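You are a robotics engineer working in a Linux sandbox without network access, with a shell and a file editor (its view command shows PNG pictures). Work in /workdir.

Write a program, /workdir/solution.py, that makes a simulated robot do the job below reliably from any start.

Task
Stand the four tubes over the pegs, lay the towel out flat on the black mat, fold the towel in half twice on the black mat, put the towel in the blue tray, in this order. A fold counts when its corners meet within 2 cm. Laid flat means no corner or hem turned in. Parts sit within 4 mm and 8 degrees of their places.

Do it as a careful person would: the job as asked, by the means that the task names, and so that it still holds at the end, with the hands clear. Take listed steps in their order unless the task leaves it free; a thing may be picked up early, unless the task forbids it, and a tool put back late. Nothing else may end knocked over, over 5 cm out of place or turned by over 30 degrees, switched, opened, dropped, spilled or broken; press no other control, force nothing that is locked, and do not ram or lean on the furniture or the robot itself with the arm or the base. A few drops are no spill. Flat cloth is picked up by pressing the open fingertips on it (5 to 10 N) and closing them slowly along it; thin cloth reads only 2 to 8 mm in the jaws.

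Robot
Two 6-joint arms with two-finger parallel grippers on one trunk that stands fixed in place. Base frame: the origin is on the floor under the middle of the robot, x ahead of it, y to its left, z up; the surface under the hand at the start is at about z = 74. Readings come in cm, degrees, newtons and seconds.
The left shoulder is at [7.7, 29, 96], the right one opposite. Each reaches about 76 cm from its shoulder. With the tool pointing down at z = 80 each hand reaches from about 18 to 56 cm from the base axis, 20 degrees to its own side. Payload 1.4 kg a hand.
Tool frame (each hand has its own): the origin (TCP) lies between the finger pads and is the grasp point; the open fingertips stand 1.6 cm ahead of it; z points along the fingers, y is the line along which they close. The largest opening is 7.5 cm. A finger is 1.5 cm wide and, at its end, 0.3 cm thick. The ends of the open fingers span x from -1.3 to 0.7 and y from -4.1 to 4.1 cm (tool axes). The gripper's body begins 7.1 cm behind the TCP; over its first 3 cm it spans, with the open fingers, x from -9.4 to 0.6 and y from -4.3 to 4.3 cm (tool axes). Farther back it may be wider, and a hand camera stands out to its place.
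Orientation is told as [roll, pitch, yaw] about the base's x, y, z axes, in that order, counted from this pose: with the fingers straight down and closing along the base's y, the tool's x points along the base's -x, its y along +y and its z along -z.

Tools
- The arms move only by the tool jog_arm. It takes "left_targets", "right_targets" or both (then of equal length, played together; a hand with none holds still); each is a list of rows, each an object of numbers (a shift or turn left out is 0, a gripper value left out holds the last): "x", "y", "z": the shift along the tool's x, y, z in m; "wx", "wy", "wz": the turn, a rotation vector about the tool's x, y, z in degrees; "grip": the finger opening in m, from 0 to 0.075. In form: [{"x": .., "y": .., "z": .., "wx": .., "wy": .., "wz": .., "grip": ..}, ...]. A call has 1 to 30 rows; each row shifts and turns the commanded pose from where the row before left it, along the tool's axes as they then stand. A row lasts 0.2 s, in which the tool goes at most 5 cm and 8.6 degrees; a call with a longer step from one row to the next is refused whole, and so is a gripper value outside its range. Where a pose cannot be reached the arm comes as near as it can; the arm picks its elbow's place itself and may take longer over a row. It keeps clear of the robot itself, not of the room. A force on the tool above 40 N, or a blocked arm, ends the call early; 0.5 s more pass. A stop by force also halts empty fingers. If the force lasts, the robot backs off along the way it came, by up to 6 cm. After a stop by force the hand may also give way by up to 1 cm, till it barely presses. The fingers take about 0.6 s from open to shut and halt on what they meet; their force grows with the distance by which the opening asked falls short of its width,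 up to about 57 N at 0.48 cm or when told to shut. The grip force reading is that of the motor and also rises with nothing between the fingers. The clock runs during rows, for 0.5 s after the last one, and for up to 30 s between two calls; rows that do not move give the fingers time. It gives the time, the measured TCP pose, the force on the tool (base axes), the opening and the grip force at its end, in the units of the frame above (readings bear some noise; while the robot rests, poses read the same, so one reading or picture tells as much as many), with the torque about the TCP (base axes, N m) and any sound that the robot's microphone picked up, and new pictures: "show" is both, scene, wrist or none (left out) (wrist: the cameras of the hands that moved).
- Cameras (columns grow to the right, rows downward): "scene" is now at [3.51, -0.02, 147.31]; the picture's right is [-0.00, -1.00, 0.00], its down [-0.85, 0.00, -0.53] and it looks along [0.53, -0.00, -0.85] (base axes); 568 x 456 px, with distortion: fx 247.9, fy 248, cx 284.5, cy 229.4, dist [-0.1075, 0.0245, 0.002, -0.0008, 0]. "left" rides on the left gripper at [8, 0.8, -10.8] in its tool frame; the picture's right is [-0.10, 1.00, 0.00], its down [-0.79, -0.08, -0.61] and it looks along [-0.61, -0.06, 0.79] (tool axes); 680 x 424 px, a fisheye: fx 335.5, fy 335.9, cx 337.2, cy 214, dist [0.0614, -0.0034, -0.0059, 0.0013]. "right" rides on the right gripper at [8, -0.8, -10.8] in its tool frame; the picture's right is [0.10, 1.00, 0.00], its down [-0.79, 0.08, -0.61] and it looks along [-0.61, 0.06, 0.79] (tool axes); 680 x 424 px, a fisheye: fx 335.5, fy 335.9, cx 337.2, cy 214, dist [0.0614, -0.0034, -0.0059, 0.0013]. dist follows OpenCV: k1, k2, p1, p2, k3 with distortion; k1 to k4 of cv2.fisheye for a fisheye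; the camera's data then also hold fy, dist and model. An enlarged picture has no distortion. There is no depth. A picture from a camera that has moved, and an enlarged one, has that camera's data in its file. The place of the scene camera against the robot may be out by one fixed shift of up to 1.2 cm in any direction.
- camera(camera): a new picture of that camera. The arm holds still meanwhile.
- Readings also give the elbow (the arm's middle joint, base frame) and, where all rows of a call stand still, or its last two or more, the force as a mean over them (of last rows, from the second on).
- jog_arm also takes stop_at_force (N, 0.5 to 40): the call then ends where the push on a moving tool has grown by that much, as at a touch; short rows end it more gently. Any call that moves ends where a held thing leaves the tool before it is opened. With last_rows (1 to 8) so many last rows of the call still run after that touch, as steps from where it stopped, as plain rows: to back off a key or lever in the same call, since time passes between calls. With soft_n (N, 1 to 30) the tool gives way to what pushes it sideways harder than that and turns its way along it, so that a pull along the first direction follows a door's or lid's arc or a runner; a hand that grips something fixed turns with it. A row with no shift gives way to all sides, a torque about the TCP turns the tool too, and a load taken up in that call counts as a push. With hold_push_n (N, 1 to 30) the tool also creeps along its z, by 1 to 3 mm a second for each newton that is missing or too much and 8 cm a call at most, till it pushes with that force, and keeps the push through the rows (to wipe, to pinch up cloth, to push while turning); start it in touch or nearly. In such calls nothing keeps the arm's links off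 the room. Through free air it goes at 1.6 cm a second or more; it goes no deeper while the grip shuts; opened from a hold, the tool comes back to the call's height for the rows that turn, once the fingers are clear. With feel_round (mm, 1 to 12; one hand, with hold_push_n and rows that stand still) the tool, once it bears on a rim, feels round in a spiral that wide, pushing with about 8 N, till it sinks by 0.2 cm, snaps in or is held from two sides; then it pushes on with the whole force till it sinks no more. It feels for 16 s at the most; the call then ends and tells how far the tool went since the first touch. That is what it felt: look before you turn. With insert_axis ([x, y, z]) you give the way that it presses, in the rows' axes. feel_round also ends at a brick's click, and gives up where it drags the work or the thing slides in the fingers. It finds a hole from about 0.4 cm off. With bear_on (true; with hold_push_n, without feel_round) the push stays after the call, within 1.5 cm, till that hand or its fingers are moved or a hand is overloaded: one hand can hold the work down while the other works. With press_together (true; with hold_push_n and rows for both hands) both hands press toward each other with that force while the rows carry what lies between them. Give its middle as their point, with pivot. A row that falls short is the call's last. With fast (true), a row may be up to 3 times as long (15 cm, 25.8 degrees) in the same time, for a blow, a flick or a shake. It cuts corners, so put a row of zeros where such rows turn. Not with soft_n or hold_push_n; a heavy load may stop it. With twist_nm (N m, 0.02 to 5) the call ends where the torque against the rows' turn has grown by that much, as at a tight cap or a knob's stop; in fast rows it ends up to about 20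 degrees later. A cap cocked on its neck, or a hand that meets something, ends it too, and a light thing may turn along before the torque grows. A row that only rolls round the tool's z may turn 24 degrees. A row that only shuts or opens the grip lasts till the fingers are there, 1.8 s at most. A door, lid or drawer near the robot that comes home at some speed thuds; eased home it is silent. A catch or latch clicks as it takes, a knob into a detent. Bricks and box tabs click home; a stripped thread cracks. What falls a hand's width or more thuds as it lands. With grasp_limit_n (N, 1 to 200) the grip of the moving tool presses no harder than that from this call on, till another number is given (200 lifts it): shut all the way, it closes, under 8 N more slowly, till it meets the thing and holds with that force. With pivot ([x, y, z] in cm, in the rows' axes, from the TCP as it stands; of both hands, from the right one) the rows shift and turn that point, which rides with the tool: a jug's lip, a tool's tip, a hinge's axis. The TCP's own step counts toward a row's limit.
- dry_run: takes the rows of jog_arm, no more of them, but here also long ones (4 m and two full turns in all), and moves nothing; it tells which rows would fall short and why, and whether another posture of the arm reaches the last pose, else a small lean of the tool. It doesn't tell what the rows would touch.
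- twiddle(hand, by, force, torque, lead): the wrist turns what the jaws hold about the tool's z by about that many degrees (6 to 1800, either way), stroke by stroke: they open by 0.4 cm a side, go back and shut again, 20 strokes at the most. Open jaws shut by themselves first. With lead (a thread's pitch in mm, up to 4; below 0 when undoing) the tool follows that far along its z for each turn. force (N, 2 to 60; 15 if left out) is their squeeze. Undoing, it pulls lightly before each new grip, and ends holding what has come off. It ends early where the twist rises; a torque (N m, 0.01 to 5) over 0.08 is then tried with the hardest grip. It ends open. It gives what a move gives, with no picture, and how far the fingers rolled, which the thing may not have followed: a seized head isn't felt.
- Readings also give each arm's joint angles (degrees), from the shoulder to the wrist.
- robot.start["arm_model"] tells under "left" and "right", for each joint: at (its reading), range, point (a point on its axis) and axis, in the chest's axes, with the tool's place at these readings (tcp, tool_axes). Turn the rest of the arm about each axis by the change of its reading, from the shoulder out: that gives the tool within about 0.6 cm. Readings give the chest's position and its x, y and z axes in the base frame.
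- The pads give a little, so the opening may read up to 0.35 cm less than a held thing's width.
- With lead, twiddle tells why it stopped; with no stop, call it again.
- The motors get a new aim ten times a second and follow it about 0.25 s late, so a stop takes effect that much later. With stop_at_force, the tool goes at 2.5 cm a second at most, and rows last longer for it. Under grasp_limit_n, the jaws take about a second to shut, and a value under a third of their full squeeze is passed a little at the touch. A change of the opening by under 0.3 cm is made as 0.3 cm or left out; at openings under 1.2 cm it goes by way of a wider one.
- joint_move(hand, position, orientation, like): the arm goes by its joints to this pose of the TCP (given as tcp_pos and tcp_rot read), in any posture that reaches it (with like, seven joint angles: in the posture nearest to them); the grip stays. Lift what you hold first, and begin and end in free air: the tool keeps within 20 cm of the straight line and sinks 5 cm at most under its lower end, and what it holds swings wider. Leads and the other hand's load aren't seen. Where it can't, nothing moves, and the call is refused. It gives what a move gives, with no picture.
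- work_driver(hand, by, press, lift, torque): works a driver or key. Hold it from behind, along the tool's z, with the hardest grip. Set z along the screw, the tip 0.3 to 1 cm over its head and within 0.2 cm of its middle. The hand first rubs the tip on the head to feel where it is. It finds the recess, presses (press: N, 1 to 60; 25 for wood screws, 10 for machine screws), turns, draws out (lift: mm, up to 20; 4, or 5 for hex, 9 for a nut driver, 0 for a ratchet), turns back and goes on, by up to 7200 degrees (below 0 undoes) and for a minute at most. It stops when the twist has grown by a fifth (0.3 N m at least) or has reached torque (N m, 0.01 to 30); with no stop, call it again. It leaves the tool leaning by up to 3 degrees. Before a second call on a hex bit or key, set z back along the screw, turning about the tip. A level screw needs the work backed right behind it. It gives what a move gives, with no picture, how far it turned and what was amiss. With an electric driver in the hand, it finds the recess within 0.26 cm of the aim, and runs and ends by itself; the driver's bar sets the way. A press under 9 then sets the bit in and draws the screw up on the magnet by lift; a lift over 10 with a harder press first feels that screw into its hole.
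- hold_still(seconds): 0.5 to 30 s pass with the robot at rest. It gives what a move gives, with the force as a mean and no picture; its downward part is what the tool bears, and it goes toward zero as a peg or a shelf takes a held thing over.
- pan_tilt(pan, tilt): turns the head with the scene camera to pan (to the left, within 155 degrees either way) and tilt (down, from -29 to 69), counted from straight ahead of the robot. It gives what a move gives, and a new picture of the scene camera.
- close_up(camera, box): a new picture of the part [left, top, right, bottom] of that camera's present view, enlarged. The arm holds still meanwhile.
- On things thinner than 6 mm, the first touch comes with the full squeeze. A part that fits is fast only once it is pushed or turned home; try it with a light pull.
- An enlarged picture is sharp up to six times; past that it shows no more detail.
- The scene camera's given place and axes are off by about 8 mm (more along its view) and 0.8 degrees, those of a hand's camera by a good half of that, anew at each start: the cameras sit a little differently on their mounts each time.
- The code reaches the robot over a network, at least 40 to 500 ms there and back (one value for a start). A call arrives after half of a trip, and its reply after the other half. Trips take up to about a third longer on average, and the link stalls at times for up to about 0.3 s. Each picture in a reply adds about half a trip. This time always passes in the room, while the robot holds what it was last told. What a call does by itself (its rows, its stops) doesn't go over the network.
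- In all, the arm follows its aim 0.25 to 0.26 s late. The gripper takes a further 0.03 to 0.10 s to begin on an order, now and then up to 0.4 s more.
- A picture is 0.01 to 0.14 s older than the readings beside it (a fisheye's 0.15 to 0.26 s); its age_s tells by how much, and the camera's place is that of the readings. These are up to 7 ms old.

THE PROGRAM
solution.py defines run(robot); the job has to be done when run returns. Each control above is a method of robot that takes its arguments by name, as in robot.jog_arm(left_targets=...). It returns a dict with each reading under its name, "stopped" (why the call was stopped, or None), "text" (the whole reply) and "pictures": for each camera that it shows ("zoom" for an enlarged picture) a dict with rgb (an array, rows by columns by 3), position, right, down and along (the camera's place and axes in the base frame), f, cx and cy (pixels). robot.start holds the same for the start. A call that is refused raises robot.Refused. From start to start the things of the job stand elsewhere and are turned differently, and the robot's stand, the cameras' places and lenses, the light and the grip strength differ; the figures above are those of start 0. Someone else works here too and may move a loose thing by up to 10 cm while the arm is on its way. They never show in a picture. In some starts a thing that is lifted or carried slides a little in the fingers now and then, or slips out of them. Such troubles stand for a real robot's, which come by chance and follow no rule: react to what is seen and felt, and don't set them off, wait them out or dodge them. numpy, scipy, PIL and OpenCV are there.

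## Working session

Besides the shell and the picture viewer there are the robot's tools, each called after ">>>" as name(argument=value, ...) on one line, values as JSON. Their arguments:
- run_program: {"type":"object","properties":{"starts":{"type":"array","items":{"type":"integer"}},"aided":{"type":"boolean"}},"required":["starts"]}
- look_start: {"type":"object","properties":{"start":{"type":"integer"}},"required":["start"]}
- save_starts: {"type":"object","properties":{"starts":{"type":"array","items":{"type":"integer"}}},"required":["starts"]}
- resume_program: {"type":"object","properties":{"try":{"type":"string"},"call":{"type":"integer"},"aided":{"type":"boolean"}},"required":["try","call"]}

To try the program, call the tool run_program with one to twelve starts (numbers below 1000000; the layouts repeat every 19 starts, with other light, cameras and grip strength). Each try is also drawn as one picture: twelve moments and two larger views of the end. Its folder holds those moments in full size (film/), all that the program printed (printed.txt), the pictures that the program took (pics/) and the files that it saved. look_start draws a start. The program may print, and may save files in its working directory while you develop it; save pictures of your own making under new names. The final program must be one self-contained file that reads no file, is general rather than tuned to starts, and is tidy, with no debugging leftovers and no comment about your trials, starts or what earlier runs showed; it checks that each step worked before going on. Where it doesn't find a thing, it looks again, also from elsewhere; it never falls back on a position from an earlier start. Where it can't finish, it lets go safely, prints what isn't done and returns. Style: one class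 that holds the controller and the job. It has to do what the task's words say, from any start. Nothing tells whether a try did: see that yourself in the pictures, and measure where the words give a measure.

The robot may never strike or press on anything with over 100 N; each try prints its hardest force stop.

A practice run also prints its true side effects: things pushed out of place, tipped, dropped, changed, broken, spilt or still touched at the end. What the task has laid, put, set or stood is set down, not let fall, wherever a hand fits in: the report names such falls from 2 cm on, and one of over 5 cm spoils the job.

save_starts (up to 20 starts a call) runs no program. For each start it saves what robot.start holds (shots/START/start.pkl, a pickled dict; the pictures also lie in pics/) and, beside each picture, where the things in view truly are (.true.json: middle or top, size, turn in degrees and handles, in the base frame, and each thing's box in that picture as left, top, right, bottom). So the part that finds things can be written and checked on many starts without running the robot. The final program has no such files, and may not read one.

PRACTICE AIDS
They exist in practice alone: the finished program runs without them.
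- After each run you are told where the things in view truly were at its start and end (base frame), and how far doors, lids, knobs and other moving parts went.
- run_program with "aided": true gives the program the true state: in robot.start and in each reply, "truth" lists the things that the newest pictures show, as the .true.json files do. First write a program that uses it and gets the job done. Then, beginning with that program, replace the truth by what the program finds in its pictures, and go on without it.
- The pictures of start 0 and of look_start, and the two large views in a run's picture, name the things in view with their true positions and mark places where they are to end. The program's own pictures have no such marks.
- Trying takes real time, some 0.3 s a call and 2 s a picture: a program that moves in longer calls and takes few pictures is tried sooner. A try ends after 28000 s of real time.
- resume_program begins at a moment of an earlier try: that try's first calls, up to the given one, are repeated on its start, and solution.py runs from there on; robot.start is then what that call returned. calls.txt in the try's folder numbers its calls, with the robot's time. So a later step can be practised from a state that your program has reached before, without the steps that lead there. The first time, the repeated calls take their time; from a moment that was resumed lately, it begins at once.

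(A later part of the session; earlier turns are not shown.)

View /workdir/pics/m.png

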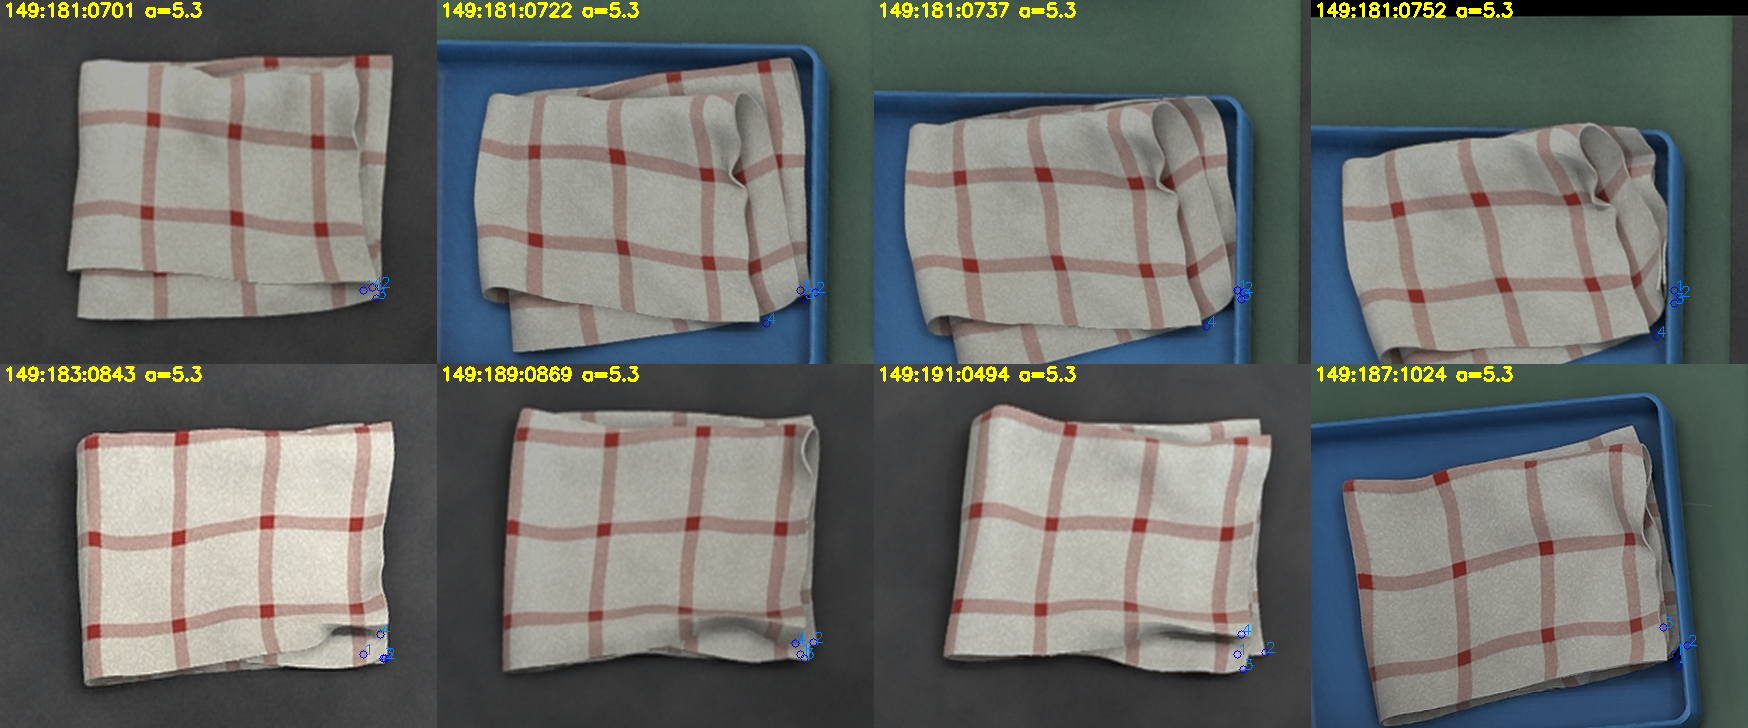

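```bash
cd /workdir; grep -h "SLIDE tray drag" runs/149_*/log.txt | cut -c1-200 | head -30; echo; grep -h "SLIDE fold2 drag" runs/149_*/log.txt | cut -c1-200 | head -12; grep -h TRAYPOS runs/149_*/log.txt | cut -c1-220 | head -40
```

```text
[460 t=748.8 rt=1775] SLIDE tray drag left [30.6 33.  75. ] room 3.8 way [ 0.4 -1.   0. ] went [ 0.4 -1.  -0.2] elbow 127
[475 t=770.5 rt=1818] SLIDE tray drag left [31.2 32.2 75. ] room 5.6 way [ 1.4 -1.5  0. ] went [ 1.4 -0.9 -0.2] elbow 126
[940 t=1600.4 rt=3550] SLIDE tray drag left [30.8 34.3 75. ] room 3.4 way [ 0.1 -1.5  0. ] went [-0.1 -1.5 -0.3] elbow 126
[955 t=1620.9 rt=3594] SLIDE tray drag left [30.8 32.8 75. ] room 3.5 way [ 0.3 -1.5  0. ] went [ 0.1 -1.5 -0.3] elbow 127
[733 t=1164.3 rt=2706] SLIDE tray drag left [28.8 32.8 75. ] room 4.9 way [ 2.7 -1.3  0. ] went [ 2.5 -0.8 -0.3] elbow 134
[748 t=1184.3 rt=2753] SLIDE tray drag left [31.3 31.9 75. ] room 6.4 way [ 1.8 -1.3  0. ] went [ 1.5 -0.9 -0.2] elbow 129
[1285 t=2146.5 rt=4201] SLIDE tray drag left [29.8 23.6 75. ] room 2.0 way [ 0.4 -1.5  0. ] went [ 0.7 -1.2 -0.3] elbow 129
[578 t=1122.8 rt=2604] SLIDE tray drag left [29.2 33.  75. ] room 3.8 way [ 0.3 -1.6  0. ] went [ 0.  -1.6 -0.2] elbow 123
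[896 t=1705.3 rt=3747] SLIDE tray drag left [29.4 34.2 75. ] room 2.1 way [-0.3 -0.9  0. ] went [-0.7 -0.9 -0.1] elbow 135
[910 t=1726.5 rt=3791] SLIDE tray drag left [28.7 33.4 75. ] room 3.4 way [ 0.3 -1.5  0. ] went [ 0.  -1.7 -0.2] elbow 124
[490 t=852.0 rt=1945] SLIDE tray drag left [35.5 29.6 75. ] room 7.7 way [-0.4 -1.5  0. ] went [-0.4 -1.5 -0.3] elbow 115
[504 t=872.5 rt=1989] SLIDE tray drag left [35.1 28.3 75. ] room 7.1 way [-0.3 -1.5  0. ] went [-0.2 -1.3 -0.3] elbow 116
[518 t=893.4 rt=2031] SLIDE tray drag left [34.8 27.  75. ] room 6.5 way [ 0.3 -1.5  0. ] went [ 0.7 -1.  -0.2] elbow 116
[1006 t=1675.0 rt=3517] SLIDE tray drag left [23.3 34.5 75. ] room 1.8 way [ 1.1 -1.4  0. ] went [ 0.4 -1.7  0.6] elbow 120
[1020 t=1693.9 rt=3557] SLIDE tray drag left [24. 33. 75.] room 2.0 way [ 1.3 -1.4  0. ] went [ 0.7 -1.2  0.1] elbow 130
[1033 t=1711.6 rt=3589] SLIDE tray drag left [24.8 31.5 75. ] room 2.4 way [3.  0.3 0. ] went [3.1 0.5 0.1] elbow 130
[524 t=890.1 rt=1982] SLIDE tray drag left [28.3 35.4 75. ] room 2.4 way [-0.4 -1.2  0. ] went [-0.4 -1.3 -0. ] elbow 128
[537 t=909.2 rt=2019] SLIDE tray drag left [27.9 34.2 75. ] room 2.1 way [-0.3 -1.   0. ] went [-0.6 -1.4  0.1] elbow 130

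[414 t=676.4 rt=1620] SLIDE fold2 drag right [32.3 -9.9 75. ] room 4.8 way [-0.2 -0.7  0. ] went [-0.5 -0.4 -0.5] elbow 111
[428 t=696.8 rt=1654] SLIDE fold2 drag right [ 31.9 -10.3  75. ] room 4.5 way [-0.2 -0.6  0. ] went [-0.4 -0.2 -0.5] elbow 112
[904 t=1545.1 rt=3412] SLIDE fold2 drag right [ 32.9 -10.1  75. ] room 6.7 way [ 0.8 -1.   0. ] went [ 0.4 -0.7 -0.5] elbow 105
[562 t=984.6 rt=2209] SLIDE fold2 drag right [ 34.2 -14.3  75. ] room 7.9 way [-0.7  1.   0. ] went [-0.6  0.4 -0.2] elbow 107
[553 t=898.4 rt=1937] SLIDE fold2 drag right [ 31.6 -17.3  75. ] room 3.7 way [-0.4 -1.4  0. ] went [-0.5 -1.3 -0.4] elbow 124
[855 t=1376.1 rt=2813] SLIDE fold2 drag right [ 36.9 -19.7  75. ] room 8.9 way [-2.8  1.2  0. ] went [-2.6  0.5 -0.3] elbow 116
[869 t=1396.4 rt=2847] SLIDE fold2 drag right [ 33.8 -18.5  75. ] room 8.9 way [-1.7  0.2  0. ] went [-1.3 -0.4 -0.4] elbow 122
[531 t=1045.2 rt=2454] SLIDE fold2 drag right [ 32.1 -10.2  75. ] room 4.0 way [-0.3 -1.4  0. ] went [ 0.1 -1.6 -0.3] elbow 114
[545 t=1067.5 rt=2499] SLIDE fold2 drag right [ 32.4 -11.6  75. ] room 7.6 way [-0.7  0.6  0. ] went [-0.4  0.3 -0.4] elbow 110
[859 t=1644.5 rt=3617] SLIDE fold2 drag right [ 32.9 -11.   75. ] room 4.8 way [ 0.1 -0.7  0. ] went [-0.2 -0.2 -0.4] elbow 109
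[1230 t=1957.2 rt=4591] SLIDE fold2 drag right [33.4 -9.  75. ] room 4.3 way [-0.1 -1.3  0. ] went [ 0.2 -0.8 -0.2] elbow 107
[531 t=875.5 rt=2047] SLIDE fold2 drag right [29.8 -9.3 75. ] room 2.9 way [ 0.9 -1.5  0. ] went [ 0.8 -1.5 -0.4] elbow 111
[451 t=736.0 rt=1745] TRAYPOS [34.   37.76 74.4 ] [33.78 37.9  74.4 ] (array([-6.3, -9.3,  0.7]), array([7.9, 9.3, 0.7]))
[464 t=755.0 rt=1785] TRAYPOS [34.   37.76 74.4 ] [33.78 37.9  74.4 ] (array([-6.5, -9.9,  0.7]), array([8.2, 8.9, 0.7]))
[479 t=776.7 rt=1827] TRAYPOS [34.   37.76 74.4 ] [33.78 37.9  74.4 ] (array([-6.4, -9.9,  0.7]), array([9.2, 8.6, 0.7]))
[929 t=1585.5 rt=3504] TRAYPOS [34.   37.76 74.4 ] [33.68 38.   74.4 ] (array([-6.6, -8. ,  0.7]), array([ 7.7, 10. ,  0.7]))
[944 t=1606.1 rt=3559] TRAYPOS [34.   37.76 74.4 ] [33.68 38.   74.4 ] (array([-6.9, -9.4,  0.7]), array([7.7, 8.8, 0.7]))
[959 t=1626.8 rt=3604] TRAYPOS [34.   37.76 74.4 ] [33.68 37.9  74.4 ] (array([-7.2, -9.9,  0.7]), array([8. , 7.8, 0.7]))
[722 t=1150.5 rt=2679] TRAYPOS [32.8 37.3 74.4] [32.45 37.58 74.4 ] (array([-7.8, -9.8,  0.7]), array([8.2, 8.6, 0.7]))
[737 t=1170.6 rt=2716] TRAYPOS [32.8 37.3 74.4] [32.45 37.58 74.4 ] (array([-6.6, -9.9,  0.7]), array([8.9, 8.2, 0.7]))
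[752 t=1190.3 rt=2764] TRAYPOS [32.8 37.3 74.4] [32.45 37.58 74.4 ] (array([-6.4, -9.9,  0.7]), array([9.5, 7.9, 0.7]))
[583 t=1018.7 rt=2282] TRAYPOS [28.6  33.87 74.4 ] [28.32 33.83 74.4 ] (array([-7.5, -8.3,  0.7]), array([7.4, 9.4, 0.7]))
[892 t=1550.5 rt=3292] TRAYPOS [28.6  33.87 74.4 ] [28.32 33.83 74.4 ] (array([-7.1, -7.9,  0.7]), array([7.1, 9.7, 0.7]))
[576 t=932.9 rt=2010] TRAYPOS [33.4  27.76 74.4 ] [33.13 27.68 74.4 ] (array([-6.7, -7.3,  0.7]), array([ 7.5, 10.1,  0.7]))
[1274 t=2132.4 rt=4175] TRAYPOS [33.1  27.76 74.4 ] [32.93 27.98 74.4 ] (array([-6.9, -7.9,  0.7]), array([ 7.4, 10. ,  0.7]))
[1289 t=2152.1 rt=4207] TRAYPOS [33.1  27.76 74.4 ] [32.93 27.98 74.4 ] (array([-7.1, -9.4,  0.7]), array([8.2, 9. , 0.7]))
[568 t=1107.6 rt=2575] TRAYPOS [32.8  37.85 74.4 ] [32.69 37.78 74.4 ] (array([-7.1, -9.1,  0.7]), array([6.8, 9.3, 0.7]))
[582 t=1129.1 rt=2613] TRAYPOS [32.8  37.85 74.4 ] [32.69 37.78 74.4 ] (array([ -7. , -10.2,   0.7]), array([6.9, 8. , 0.7]))
[886 t=1690.1 rt=3715] TRAYPOS [33.1  37.55 74.4 ] [32.69 37.78 74.4 ] (array([-7.1, -7.3,  0.7]), array([ 7. , 10.4,  0.7]))
[900 t=1711.4 rt=3756] TRAYPOS [33.1  37.55 74.4 ] [32.69 37.78 74.4 ] (array([-7.7, -8.2,  0.7]), array([6.3, 9.6, 0.7]))
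[914 t=1732.8 rt=3800] TRAYPOS [33.1  37.55 74.4 ] [32.69 37.78 74.4 ] (array([-7.7, -9.5,  0.7]), array([6.1, 8.3, 0.7]))
[764 t=1215.3 rt=3026] TRAYPOS [34.6  39.35 74.4 ] [34.36 39.66 74.4 ] (array([-12.8,  13.3,   0.7]), array([12.7, 14.7,  0.7]))
[1253 t=1989.1 rt=4649] TRAYPOS [34.6  39.35 74.4 ] [34.36 39.66 74.4 ] (array([-6.3, -6.9,  0.7]), array([ 7.9, 10.5,  0.7]))
[479 t=835.9 rt=1911] TRAYPOS [37.6  32.89 74.4 ] [37.56 32.94 74.4 ] (array([-5. , -7.7,  0.7]), array([8.4, 9.7, 0.7]))
[494 t=857.9 rt=1954] TRAYPOS [37.6  32.89 74.4 ] [37.56 32.94 74.4 ] (array([-5.7, -9. ,  0.7]), array([8. , 8.6, 0.7]))
[508 t=878.5 rt=1998] TRAYPOS [37.6  32.89 74.4 ] [37.56 32.94 74.4 ] (array([ -6.1, -10. ,   0.7]), array([7.8, 7.5, 0.7]))
[522 t=899.5 rt=2039] TRAYPOS [37.6  32.89 74.4 ] [37.56 32.94 74.4 ] (array([ -6.2, -10.1,   0.7]), array([8.4, 6.9, 0.7]))
[568 t=929.3 rt=2152] TRAYPOS [27.4  38.78 74.4 ] [27.   38.85 74.4 ] (array([-7.5, -7.9,  0.7]), array([ 6.6, 10.4,  0.7]))
[996 t=1661.9 rt=3483] TRAYPOS [27.4  38.48 74.4 ] [27.   38.85 74.4 ] (array([-7.9, -8. ,  0.7]), array([ 6.7, 10.2,  0.7]))
[1010 t=1681.0 rt=3524] TRAYPOS [27.4  38.48 74.4 ] [27.   38.85 74.4 ] (array([-7.9, -9.4,  0.7]), array([7.4, 9.3, 0.7]))
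[1024 t=1699.9 rt=3565] TRAYPOS [27.4  38.48 74.4 ] [27.   38.85 74.4 ] (array([-7.9, -9.8,  0.7]), array([8.1, 8.2, 0.7]))
[1037 t=1717.4 rt=3596] TRAYPOS [27.4  38.48 74.4 ] [27.   38.85 74.4 ] (array([-7. , -9.6,  0.7]), array([10.3,  9.1,  0.7]))
[905 t=1386.8 rt=2880] TRAYPOS [41.2  34.11 74.4 ] [40.87 34.43 74.4 ] (array([-5.5, -7.4,  0.7]), array([ 7.9, 10. ,  0.7]))
[514 t=876.0 rt=1948] TRAYPOS [31.  39.2 74.4] [30.66 39.12 74.4 ] (array([-7.5, -7.9,  0.7]), array([ 7.8, 10.4,  0.7]))
[528 t=895.9 rt=1989] TRAYPOS [31.  39.2 74.4] [30.66 39.12 74.4 ] (array([-8. , -9. ,  0.7]), array([7.4, 9.3, 0.7]))
[541 t=915.0 rt=2026] TRAYPOS [31.  39.2 74.4] [30.66 39.12 74.4 ] (array([ -8.5, -10. ,   0.7]), array([7. , 8.1, 0.7]))
[1046 t=2143.3 rt=4409] TRAYPOS [38.8  34.05 74.4 ] [38.58 34.26 74.4 ] (array([-6.9, -7.7,  0.7]), array([ 8.2, 10. ,  0.7]))
```

```bash
cd /workdir; for r in runs/149_*; do grep -n -B7 -E "BLOCKED.*(limit|blocked|reach)" $r/log.txt | cut -c1-330 | sed "s/^/${r: -3} /"; done | head -150
```

```text
185 45-[242 t=323.5 rt=734] BENCH 4 0 []
185 46-[243 t=323.5 rt=735] shot v/0243_scene_z see [[51.9, 11.2, 74.9], [43.1, 8.7, 78.0], [42.7, 14.0, 76.1], [42.6, 18.0, 77.1]] 0.25 [ 9.69  5.64  4.12 11.67]
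185 47-[243 t=323.5 rt=735] corners 207 []
185 48-[251 t=337.7 rt=771] ODD jog_arm {'stopped': 'stopped in row 8 (right hand): the held thing left the tool; the commanded pose is now the measured one', 'stopped in row 8 (right hand)': 'the held thing left the tool; the commanded pose is now the measured one'}
185 49-[255 t=341.4 rt=788] PINCH True room 2.8 at [53.9  15.24 74.3 ] left tip [52.81 15.36 76.18] err [-0.08 -0.09 -0.44] z [-0.03 -0.   -1.  ] x [-0.26 -0.97  0.01] F [12.5 -2.5 -2.3] w 0.3 g 50.7
185 50-[255 t=341.4 rt=788] PINCH True room 1.9 at [41.42 11.85 74.3 ] right tip [41.86 11.88 76.2 ] err [-0.15 -0.17 -0.56] z [ 0.06  0.49 -0.87] x [-0.07 -0.87 -0.49] F [ 0.3  2.3 -4.1] w 0.21 g 51.1
185 51-[256 t=345.0 rt=811] ODD jog_arm {'stopped': 'stopped in row 14 (right hand): the arm was blocked (hand on the other arm); the commanded pose is now the measured one', 'stopped in row 14 (right hand)': 'the arm was blocked (hand on the other arm); the commanded pose is now the measured one'}
185 52:[258 t=346.6 rt=816] BLOCKED stopped in row 14 (right hand): the arm was blocked (hand on the other arm); the commanded pose is now the measured one
187 172-[725 t=1234.8 rt=2729] shot v/0725_scene_z see [[27.6, -13.4, 75.1], [28.3, 18.7, 75.2], [53.5, 19.4, 74.7], [53.1, -14.2, 74.4]] 0.97 [32.12 25.21 33.61 25.53]
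187 173-[725 t=1234.8 rt=2729] corners 827 [([28.9, 18.7], np.float64(0.6), np.float64(-0.3)), ([53.3, -14.4], np.float64(0.7), np.float64(0.3)), ([54.1, 19.6], np.float64(0.8), np.float64(0.3)), ([27.0, -14.0], np.float64(2.7), np.float64(1.0))]
187 174-[733 t=1247.9 rt=2745] ODD jog_arm {'stopped': 'stopped in row 8 (left hand): the held thing left the tool; the commanded pose is now the measured one', 'stopped in row 8 (left hand)': 'the held thing left the tool; the commanded pose is now the measured one'}
187 175-[737 t=1256.6 rt=2765] PINCH True room 7.3 at [53.39 18.27 74.3 ] left tip [52.12 18.45 75.71] err [-0.14  0.03 -0.71] z [-0.04 -0.01 -1.  ] x [ 0.    1.   -0.01] F [12.5 -4.7 -2.4] w 0.15 g 49.9
187 176-[737 t=1256.6 rt=2765] PINCH True room 2.8 at [ 52.45 -13.55  74.3 ] right tip [ 52.01 -12.5   76.21] err [-0.32  0.06 -0.33] z [ 0.14  0.08 -0.99] x [-0.92 -0.35 -0.17] F [-0.4 -0.8 -3.4] w 0.25 g 8.9
187 177-[741 t=1266.7 rt=2789] MARK hung 31.667256622855003
187 178-[747 t=1278.5 rt=2816] ODD jog_arm {'stopped': 'stopped in row 5 (right hand): the force on the tool passed its limit at 40 N (the readings are from after the stop); the commanded pose is now the measured one', 'stopped in row 5 (right hand)': 'the force on the tool passed its limit at 40 N (the readings are from after the s
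187 179:[749 t=1280.2 rt=2818] BLOCKED stopped in row 5 (right hand): the force on the tool passed its limit at 40 N (the readings are from after the stop); the commanded pose is now the measured one
187 --
187 264-[1073 t=1773.6 rt=3713] BENCH 4 0 []
187 265-[1074 t=1773.6 rt=3714] shot v/1074_scene_z see [[35.0, 22.7, 75.2], [37.5, 17.6, 75.8], [31.3, 20.7, 74.4], [38.3, 13.1, 75.1]] 0.22 [ 5.76  7.03 10.36 10.21]
187 266-[1074 t=1773.6 rt=3714] corners 205 [([31.1, 20.8], np.float64(0.8), np.float64(0.2))]
187 267-[1083 t=1796.1 rt=3756] PINCH False room 8.9 at [51.02 21.39 74.3 ] left tip [51.36 21.64 75.99] err [0.   0.27 0.05] z [-0.03  0.01 -1.  ] x [-0.25  0.97  0.02] F [ 0.6 -1.  -3.8] w 0.0 g 38.0
187 268-[1083 t=1796.1 rt=3756] PINCH False room 1.6 at [32.39 21.48 74.3 ] right tip [32.75 21.25 75.8 ] err [-0.12 -0.25 -0.73] z [ 0.2   0.6  -0.77] x [-0.2  -0.75 -0.64] F [ 0.   0.9 -5.1] w 0.19 g 14.0
187 269-[1085 t=1800.9 rt=3767] ODD jog_arm {'right hand out of reach, approached as far as the arm can': 'row 8 (row 8: the arm would meet the other arm; short by 0.9 cm and 0.0 degrees)'}
187 270-[1087 t=1802.8 rt=3768] ODD jog_arm {'right hand out of reach, approached as far as the arm can': 'row 1 (row 1: the arm would meet the other arm; short by 1.0 cm and 1.0 degrees)'}
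187 271:[1089 t=1804.5 rt=3769] BLOCKED a pose was out of reach
187 --
187 275-[1110 t=1839.5 rt=3830] ODD jog_arm {'stopped': 'stopped in row 2 (right hand): the held thing left the tool; the commanded pose is now the measured one', 'stopped in row 2 (right hand)': 'the held thing left the tool; the commanded pose is now the measured one'}
187 276-[1114 t=1844.5 rt=3846] PINCH False room 8.9 at [45.53 17.78 74.3 ] left tip [45.16 17.89 76.23] err [-0.17  0.13 -0.19] z [-0.04  0.01 -1.  ] x [-0.12  0.99  0.01] F [ 0.   0.2 -4.3] w 0.0 g 38.5
187 277-[1114 t=1844.5 rt=3846] PINCH False room 1.1 at [31.05 21.42 74.3 ] right tip [31.16 21.39 76.54] err [-0.16 -0.32 -0.41] z [ 0.3   0.55 -0.77] x [-0.34 -0.7  -0.63] F [-0.2  0.7 -4.6] w 0.43 g 49.7
187 278-[1120 t=1862.4 rt=3878] BENCH 4 0 []
187 279-[1121 t=1862.4 rt=3879] shot v/1121_scene_z see [[34.9, 23.0, 74.6], [29.9, 19.2, 76.2], [30.3, 28.1, 74.1], [38.1, 13.0, 74.8]] 0.23 [ 6.48  9.16 17.01 10.57]
187 280-[1121 t=1862.4 rt=3879] corners 169 [([26.9, 19.4], np.float64(2.6), np.float64(0.3)), ([42.9, 8.5], np.float64(2.8), np.float64(1.3))]
187 281-[1124 t=1870.6 rt=3885] ODD jog_arm {'stopped': 'stopped in row 1 (right hand): the force on the tool passed its limit at 40 N (the readings are from after the stop) (hand on the other arm); the commanded pose is now the measured one', 'stopped in row 1 (right hand)': 'the force on the tool passed its limit at 40 N (the read
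187 282:[1124 t=1870.6 rt=3885] BLOCKED stopped in row 1 (right hand): the force on the tool passed its limit at 40 N (the readings are from after the stop) (hand on the other arm); the commanded pose is now the measured one
188 48-[248 t=350.0 rt=767] shot v/0248_scene_z see [[55.4, -18.8, 74.4], [56.4, 11.3, 74.5], [31.6, 15.9, 74.8], [34.6, -15.3, 74.4]] 0.87 [30.11 25.21 31.36 21.08]
188 49-[248 t=350.0 rt=767] corners 728 [([56.6, 11.1], np.float64(0.7), np.float64(0.2)), ([55.5, -18.7], np.float64(0.8), np.float64(0.2)), ([33.5, -16.3], np.float64(2.9), np.float64(0.4))]
188 50-[256 t=361.8 rt=784] ODD jog_arm {'stopped': 'stopped in row 3 (right hand): the held thing left the tool; the commanded pose is now the measured one', 'stopped in row 3 (right hand)': 'the held thing left the tool; the commanded pose is now the measured one'}
188 51-[260 t=365.4 rt=792] PINCH True room 3.2 at [55.82 10.11 74.3 ] left tip [54.47 10.24 75.83] err [-0.27  0.12 -0.55] z [-0.   -0.34 -0.94] x [-0.11  0.94 -0.33] F [15.8 -4.7 -1.8] w 0.2 g 58.9
188 52-[260 t=365.4 rt=792] PINCH True room 2.6 at [ 54.74 -17.6   74.3 ] right tip [ 53.65 -16.93  76.01] err [-0.27 -0.02 -0.33] z [ 0.08  0.15 -0.99] x [-0.62 -0.77 -0.16] F [14.3  3.4 -2.4] w 0.18 g 58.5
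188 53-[265 t=375.4 rt=817] MARK hung 30.604537491118247
188 54-[268 t=381.1 rt=830] ODD jog_arm {'stopped': 'stopped in row 5 (right hand): the force on the tool passed its limit at 40 N (the readings are from after the stop); the commanded pose is now the measured one', 'stopped in row 5 (right hand)': 'the force on the tool passed its limit at 40 N (the readings are from after the stop
188 55:[270 t=382.6 rt=833] BLOCKED stopped in row 5 (right hand): the force on the tool passed its limit at 40 N (the readings are from after the stop); the commanded pose is now the measured one
188 --
188 307-[1234 t=1908.7 rt=3955] BENCH 4 0 []
188 308-[1235 t=1908.7 rt=3956] shot v/1235_scene_z see [[40.1, 14.5, 75.4], [41.3, -6.8, 74.7], [28.0, -13.6, 74.5], [48.4, 5.7, 74.4]] 0.47 [21.35 14.98 28.08 12.14]
188 309-[1235 t=1908.7 rt=3956] corners 395 [([28.0, -13.6], np.float64(1.1), np.float64(0.2)), ([33.9, -13.6], np.float64(2.2), np.float64(0.5)), ([30.3, 0.0], np.float64(2.4), np.float64(0.3))]
188 310-[1241 t=1924.8 rt=3986] ODD jog_arm {'stopped': 'stopped in row 8 (right hand): the held thing left the tool; the commanded pose is now the measured one', 'stopped in row 8 (right hand)': 'the held thing left the tool; the commanded pose is now the measured one'}
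188 311-[1245 t=1928.5 rt=3995] PINCH True room 8.9 at [38.21 14.39 74.3 ] left tip [39.51 13.66 76.49] err [-0.04 -0.1   0.01] z [ 0.03 -0.01 -1.  ] x [ 0.38  0.92 -0.  ] F [-1.5 -0.4 -3.5] w 0.25 g 59.2
188 312-[1245 t=1928.5 rt=3995] PINCH True room 2.2 at [ 29.1  -11.94  74.3 ] right tip [ 30.15 -11.78  76.95] err [0.03 0.18 0.36] z [ 0.03  0.18 -0.98] x [ 0.01 -0.98 -0.18] F [-0.8  1.3 -4.3] w 0.23 g 58.8
188 313-[1246 t=1931.6 rt=4009] ODD jog_arm {'stopped': 'stopped in row 11 (right hand): the force on the tool passed its limit at 43 N (the readings are from after the stop); the commanded pose is now the measured one', 'stopped in row 11 (right hand)': 'the force on the tool passed its limit at 43 N (the readings are from after th
188 314:[1248 t=1933.2 rt=4014] BLOCKED stopped in row 11 (right hand): the force on the tool passed its limit at 43 N (the readings are from after the stop); the commanded pose is now the measured one
188 315-[1260 t=1952.8 rt=4052] BENCH 4 0 []
188 316-[1261 t=1952.8 rt=4053] shot v/1261_scene_z see [[47.8, 11.2, 75.2], [40.8, -7.3, 74.7], [50.4, -17.7, 74.4], [41.6, 8.6, 75.4]] 0.37 [19.75 14.16 27.78  6.73]
188 317-[1261 t=1952.8 rt=4053] corners 311 [([41.8, 8.7], np.float64(1.0), np.float64(0.3)), ([36.0, -16.0], np.float64(1.6), np.float64(0.9)), ([50.9, 8.6], np.float64(2.1), np.float64(-1.3)), ([49.2, -17.7], np.float64(2.4), np.float64(0.2)), ([48.6, 13.2], np.float64(2.7), np.float64(0.2))]
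188 318-[1268 t=1971.5 rt=4086] PINCH False room 6.7 at [50.42 11.69 74.3 ] left tip [48.51 11.08 75.64] err [-0.24 -0.   -0.59] z [ 0.01  0.02 -1.  ] x [-0.41  0.91  0.01] F [13.  -5.5 -2.7] w 0.0 g 13.4
188 319-[1268 t=1971.5 rt=4086] PINCH False room 3.2 at [ 48.2 -15.4  74.3] right tip [ 46.32 -15.42  76.11] err [-0.1 -0.1 -0.2] z [ 0.01  0.17 -0.99] x [-0.23 -0.96 -0.17] F [ 9.2  2.1 -2.3] w 0.3 g 45.3
188 320-[1271 t=1977.9 rt=4100] TRAIL right 0.3
188 321-[1272 t=1980.7 rt=4108] ODD jog_arm {'stopped': 'stopped in row 11 (right hand): the arm was blocked; the commanded pose is now the measured one', 'stopped in row 11 (right hand)': 'the arm was blocked; the commanded pose is now the measured one'}
188 322:[1273 t=1981.5 rt=4110] BLOCKED stopped in row 11 (right hand): the arm was blocked; the commanded pose is now the measured one
189 156-[644 t=1121.6 rt=2452] BENCH 0 0 []
189 157-[645 t=1121.6 rt=2452] shot v/0645_scene_z see [[36.8, -15.2, 75.5], [65.7, -1.3, 74.1], [57.1, 20.3, 75.9], [28.2, 7.1, 74.7]] 0.91 [32.14 23.36 31.84 23.95]
189 158-[645 t=1121.6 rt=2452] corners 793 [([27.8, 7.4], np.float64(1.2), np.float64(0.5)), ([36.9, -15.2], np.float64(1.4), np.float64(0.3)), ([57.2, 21.6], np.float64(1.6), np.float64(0.5))]
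189 159-[652 t=1141.4 rt=2485] PINCH True room 6.7 at [56.41 20.4  74.3 ] left tip [56.44 19.54 75.98] err [-0.35 -0.17 -0.35] z [ 0.15  0.05 -0.99] x [-0.85 -0.5  -0.15] F [-13.8   2.5  -0.4] w 0.22 g 10.6
189 160-[652 t=1141.4 rt=2485] PINCH True room 1.7 at [29.24  7.44 74.3 ] right tip [29.63  6.37 76.22] err [-0.02 -0.45 -0.35] z [ 0.01 -0.04 -1.  ] x [-0.84 -0.55  0.01] F [ 2.6  5.6 -3. ] w 0.25 g 11.9
189 161-[656 t=1151.1 rt=2503] MARK hung 31.664586942651344
189 162-[662 t=1163.8 rt=2529] ODD jog_arm {'stopped': 'stopped in row 4 (left hand): the force on the tool passed its limit at 40 N (the readings are from after the stop); the commanded pose is now the measured one', 'stopped in row 4 (left hand)': 'the force on the tool passed its limit at 40 N (the readings are from after the sto
189 163:[664 t=1165.8 rt=2534] BLOCKED stopped in row 4 (left hand): the force on the tool passed its limit at 40 N (the readings are from after the stop); the commanded pose is now the measured one
189 --
189 263-[1047 t=1898.5 rt=3847] BENCH 4 0 []
189 264-[1048 t=1898.5 rt=3848] shot v/1048_scene_z see [[30.9, 19.2, 74.9], [29.4, -13.3, 74.4], [54.4, -16.3, 75.6], [54.7, 14.2, 75.3]] 0.96 [32.53 25.21 30.5  24.32]
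189 265-[1048 t=1898.5 rt=3848] corners 848 [([55.3, -16.9], np.float64(0.5), np.float64(0.2)), ([29.6, -13.7], np.float64(1.3), np.float64(0.2)), ([30.4, 19.3], np.float64(1.3), np.float64(0.4)), ([56.4, 16.6], np.float64(2.4), np.float64(1.5))]
189 266-[1054 t=1912.4 rt=3863] ODD jog_arm {'stopped': 'stopped in row 8 (right hand): the held thing left the tool; the commanded pose is now the measured one', 'stopped in row 8 (right hand)': 'the held thing left the tool; the commanded pose is now the measured one'}
189 267-[1058 t=1917.2 rt=3872] PINCH False room 4.5 at [55.7  14.96 74.3 ] left tip [54.55 15.1  76.62] err [ 0.   -0.01 -0.13] z [-0.04 -0.34 -0.94] x [ 0.04  0.94 -0.34] F [ 5.6 -0.9 -3.1] w 0.0 g 38.3
189 268-[1058 t=1917.2 rt=3872] PINCH False room 2.3 at [ 54.31 -15.75  74.3 ] right tip [ 53.73 -14.61  76.36] err [-0.07  0.13 -0.24] z [ 0.11  0.13 -0.99] x [-0.77 -0.62 -0.17] F [-1.5 -1.2 -4.3] w 0.18 g 57.9
189 269-[1060 t=1922.3 rt=3883] ODD jog_arm {'stopped': 'stopped in row 9 (left hand): the force on the tool passed its limit at 40 N (the readings are from after the stop); the commanded pose is now the measured one', 'stopped in row 9 (left hand)': 'the force on the tool passed its limit at 40 N (the readings are from after the st
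189 270:[1062 t=1924.3 rt=3886] BLOCKED stopped in row 9 (left hand): the force on the tool passed its limit at 40 N (the readings are from after the stop); the commanded pose is now the measured one
190 101-[441 t=896.2 rt=2056] ODD jog_arm {'stopped': 'stopped in row 9 (left hand): the held thing left the tool; the commanded pose is now the measured one', 'stopped in row 9 (left hand)': 'the held thing left the tool; the commanded pose is now the measured one'}
190 102-[445 t=905.8 rt=2081] PINCH False room 6.7 at [31.94 17.5  74.3 ] left tip [29.93 17.69 75.98] err [ 0.   -0.04  0.04] z [ 0.03 -0.01 -1.  ] x [-0.06  1.   -0.01] F [ 5.1 -2.5 -2. ] w 0.36 g 16.8
190 103-[445 t=905.8 rt=2081] PINCH False room 3.2 at [ 28.22 -11.28  74.3 ] right tip [ 28.18 -11.21  76.27] err [0.12 0.01 0.2 ] z [ 0.11  0.14 -0.98] x [-0.46 -0.87 -0.17] F [ 1.1 -0.8 -5. ] w 0.0 g 0.2
190 104-[451 t=919.2 rt=2107] BENCH 4 0 []
190 105-[452 t=919.2 rt=2108] shot v/0452_scene_z see [[48.1, 0.7, 74.4], [24.4, 21.2, 74.0], [41.3, 7.3, 74.6], [30.3, -16.5, 74.5]] 0.58 [31.34 21.89 26.18 24.68]
190 106-[452 t=919.2 rt=2108] corners 414 [([48.2, 0.9], np.float64(1.1), np.float64(0.4)), ([30.6, -17.2], np.float64(1.4), np.float64(0.8)), ([29.3, 17.5], np.float64(2.4), np.float64(0.3))]
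190 107-[456 t=929.2 rt=2115] ODD jog_arm {'stopped': 'stopped in row 4 (right hand): the force on the tool passed its limit at 40 N (the readings are from after the stop); the commanded pose is now the measured one', 'stopped in row 4 (right hand)': 'the force on the tool passed its limit at 40 N (the readings are from after the st
190 108:[458 t=931.4 rt=2120] BLOCKED stopped in row 4 (right hand): the force on the tool passed its limit at 40 N (the readings are from after the stop); the commanded pose is now the measured one
191 132-[563 t=958.0 rt=2359] BENCH 4 0 []
191 133-[564 t=958.0 rt=2360] shot v/0564_scene_z see [[38.1, -18.5, 74.4], [29.2, 11.0, 76.4], [30.3, 10.6, 74.4], [39.2, -17.6, 74.7]] 0.35 [30.92  2.32 29.61  1.45]
191 134-[564 t=958.0 rt=2360] corners 270 [([39.4, -18.0], np.float64(0.6), np.float64(0.2)), ([30.1, 11.2], np.float64(1.0), np.float64(-0.1))]
191 135-[573 t=979.1 rt=2407] PINCH True room 2.0 at [30.38 10.12 74.3 ] left tip [30.64  8.27 76.16] err [-0.03 -0.44  0.  ] z [-0.   -0.05 -1.  ] x [-0.98 -0.21  0.01] F [-0.7  1.8 -3.7] w 0.32 g 16.4
191 136-[573 t=979.1 rt=2407] PINCH True room 7.8 at [ 38.42 -17.56  74.3 ] right tip [ 36.84 -17.4   76.01] err [-0.26 -0.2  -0.14] z [-0.03  0.01 -1.  ] x [-0.43 -0.9   0.  ] F [ 6.4  1.8 -3.1] w 0.2 g 17.2
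191 137-[577 t=989.3 rt=2438] MARK hung 28.1990068199057
191 138-[583 t=1000.8 rt=2473] ODD jog_arm {'stopped': 'stopped in row 3 (left hand): the force on the tool passed its limit at 40 N (the readings are from after the stop); the commanded pose is now the measured one', 'stopped in row 3 (left hand)': 'the force on the tool passed its limit at 40 N (the readings are from after the sto
191 139:[585 t=1002.6 rt=2479] BLOCKED stopped in row 3 (left hand): the force on the tool passed its limit at 40 N (the readings are from after the stop); the commanded pose is now the measured one
```

```bash
cd /workdir; cat dev/mixin.py; sed -n '744,750p' runs/149_start187/calls.txt | cut -c1-700; ls runs/149_start187 | head -40
```

```text
import pickle, time, sys, os
np.set_printoptions(precision=2, suppress=True, linewidth=200)
class Dev(Job):
    def __init__(self, robot):
        super().__init__(robot); self.calls = 0; self.t0 = time.time(); self.logf = open('log.txt', 'w'); self.tag = ''
        os.makedirs('v', exist_ok=True)
    def log(self, *a):
        print(f"[{self.calls} t={self.now.get('t')} rt={time.time()-self.t0:.0f}]", *a, file=self.logf, flush=True)
    def call(self, tool, **kw):
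        r = super().call(tool, **kw); self.calls += 1
        known = ('left_', 'right_', 'chest', 'head pan', 'left joints', 'right joints')
        odd = {k: v for k, v in r.items() if not k.startswith(known) and k not in ('t', 'text', 'pictures', 'truth', 'taken', 'stops so far') and v}
        if odd: self.log('ODD', tool, odd)
        return r
    def look(self, camera, box=None):
        v = super().look(camera, box)
        d = {k: x for k, x in v.items() if k != 'rgb'}; d['truth'] = self.now.get('truth'); d['mat'] = self.mat; d['gain'] = self.gains[camera]
        d['hands'] = {h: self.pose(h) for h in HANDS}; d['widths'] = {h: self.now.get(h + '_width') for h in HANDS}
        name = f'v/{self.calls:04d}_{camera}' + ('' if box is None else '_z')
        pickle.dump(d, open(name + '.pkl', 'wb')); cv2.imwrite(name + '.png', np.round(v['rgb'] / d['gain'])[:, :, ::-1].astype(np.uint8)); self.last = v['name'] = name
        return v
    def say(self, h, tag=''):
        p, R = self.pose(h); g, G = self.aim(h)
        self.log(tag, h, 'tip', self.tip(h), 'err', p - g, 'z', R[:, 2], 'x', R[:, 0], 'F', np.array(self.now[h + '_contact_force']), 'w', self.now[h + '_width'], 'g', self.now[h + '_gripper_force'])
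    def save(self, name):
        d = {k: v for k, v in self.__dict__.items() if k not in ('robot', 'logf', 't0', 'nudges')}
        pickle.dump(d, open(f'state_{name}.pkl', 'wb')); self.log('SAVED', name)
    def restore(self, run, name):
        self.__dict__.update(pickle.load(open(f'/workdir/runs/{run}/state_{name}.pkl', 'rb')))
        self.now.update(self.robot.start)
        if isinstance(self.obstacles, dict): self.obstacles = list(self.obstacles.values())
    def truth(self, name):
        return [t for t in (self.now.get('truth') or []) if t['name'] == name]
    def cal(self, p):
        T = np.array(self.mat_true)
        return (np.asarray(p, float) - T) @ self.turn([0, 0, self.mat[2]]).T + [self.mat[0], self.mat[1], MAT_Z]
    def corners_true(self):
        t = self.truth('towel')
        if self.truth('black mat'): self.mat_true = self.truth('black mat')[0]['top']
        return (self.cal(t[0]['own_corners']), t[0]['lies_open']) if t else (None, None)
    def note(self, tag):
        c, o = self.corners_true()
        self.log('shot', self.last, tag, '[[]]' if c is None else c.round(1).tolist(), o or 0, None if c is None else np.linalg.norm(c - np.roll(c, -1, 0), axis=1))
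    def shot(self, pts, tag):
        v = self.close_look(self.overview, pts); self.note(tag); return v
    def hang(self):
        w = super().hang(); self.log('MARK hung', w); return w
    def trail(self, hand):
        self.log('TRAIL', hand, self.now[hand + '_width']); super().trail(hand)
    def put_down(self):
        self.log('BLOCKED', sys.exc_info()[1]); super().put_down()
    def see_towel(self, z=MAT_Z + 0.3, tag=None):
        plan = super().see_towel(z); self.note(tag or self.tag or 'see')
        self.log('corners', round(plan['area']), [(c['tip'][:2].round(1).tolist(), round(c['doubt'], 1), round(c['missing'], 1)) for c in plan['corners']])
        return plan
    def lift(self, holds, *a):
        ok = super().lift(holds, *a)
        for h in holds: self.say(h, f'PINCH {ok} room {holds[h]["room"]:.1f} at {holds[h]["tip"]}')
        return ok
    @property
    def no(self): return int(os.getcwd().split('start')[-1])
    @property
    def run_no(self): return int(os.getcwd().split('/')[-1][:3])
    def true_scene(self):
        self.look('scene'); self.corners_true(); self.see_tubes()
    def see_tubes(self):
        b = super().see_tubes(); self.log('BENCH', b['covered'], len(b['pegs']), [t[:2].round(1).tolist() for t in b['tubes']]); return b
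    def move_tube(self, hand, tube, peg, height, A, B):
        self.log('PLAN', tube, peg, height, 'lean', round(np.degrees(np.arcsin(-A[2, 0]))), 'heads', [round(float(self.heading(F[:, 1]) - 90)) for F in (A, B)], 'rooms', self.room(hand, (tube + height * UP, A)).round(1), self.room(hand, (peg + height * UP, B)).round(1))
        super().move_tube(hand, tube, peg, height, A, B)
    def review_tube(self, hand, view):
        a = self.tube; super().review_tube(hand, view); self.log('REVIEW', a[0], self.tube[0] - a[0], self.tube[1] - a[1], 'foot', self.held_tube(hand)[0], 'err', self.pose(hand)[0] - self.aim(hand)[0])
    def fit_peg(self, view, foot, *a):
        g = super().fit_peg(view, foot, *a)
        if a: self.log('PEG', g if g is None else g - foot)
        return g
    def fit_tube(self, view, foot, axis=UP, doubt=(1, 1, .01, .01, .01)):
        g = super().fit_tube(view, foot, axis, doubt)
        if doubt[2] == 0.5: self.log('TUBE', g and (g[0] - foot, g[2]))
        return g
def run(robot):
    j = Dev(robot)
    try: main(j)
    except Exception as e:
        import traceback; j.log('CRASH', traceback.format_exc()); print('CRASH', repr(e)[:80])
744 1272.9 s jog_arm
745 1274.7 s jog_arm
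746 1275.8 s jog_arm
747 1278.5 s jog_arm
748 1279.4 s joint_move
749 1280.2 s joint_move
750 1281.3 s jog_arm
calls.txt
film
film.png
log.txt
pics
printed.txt
solution.py
state_cal.pkl
state_end.pkl
state_flat0.pkl
state_flat1.pkl
state_fold10.pkl
state_fold11.pkl
state_fold20.pkl
state_fold21.pkl
state_tray0.pkl
state_tubes.pkl
v
```

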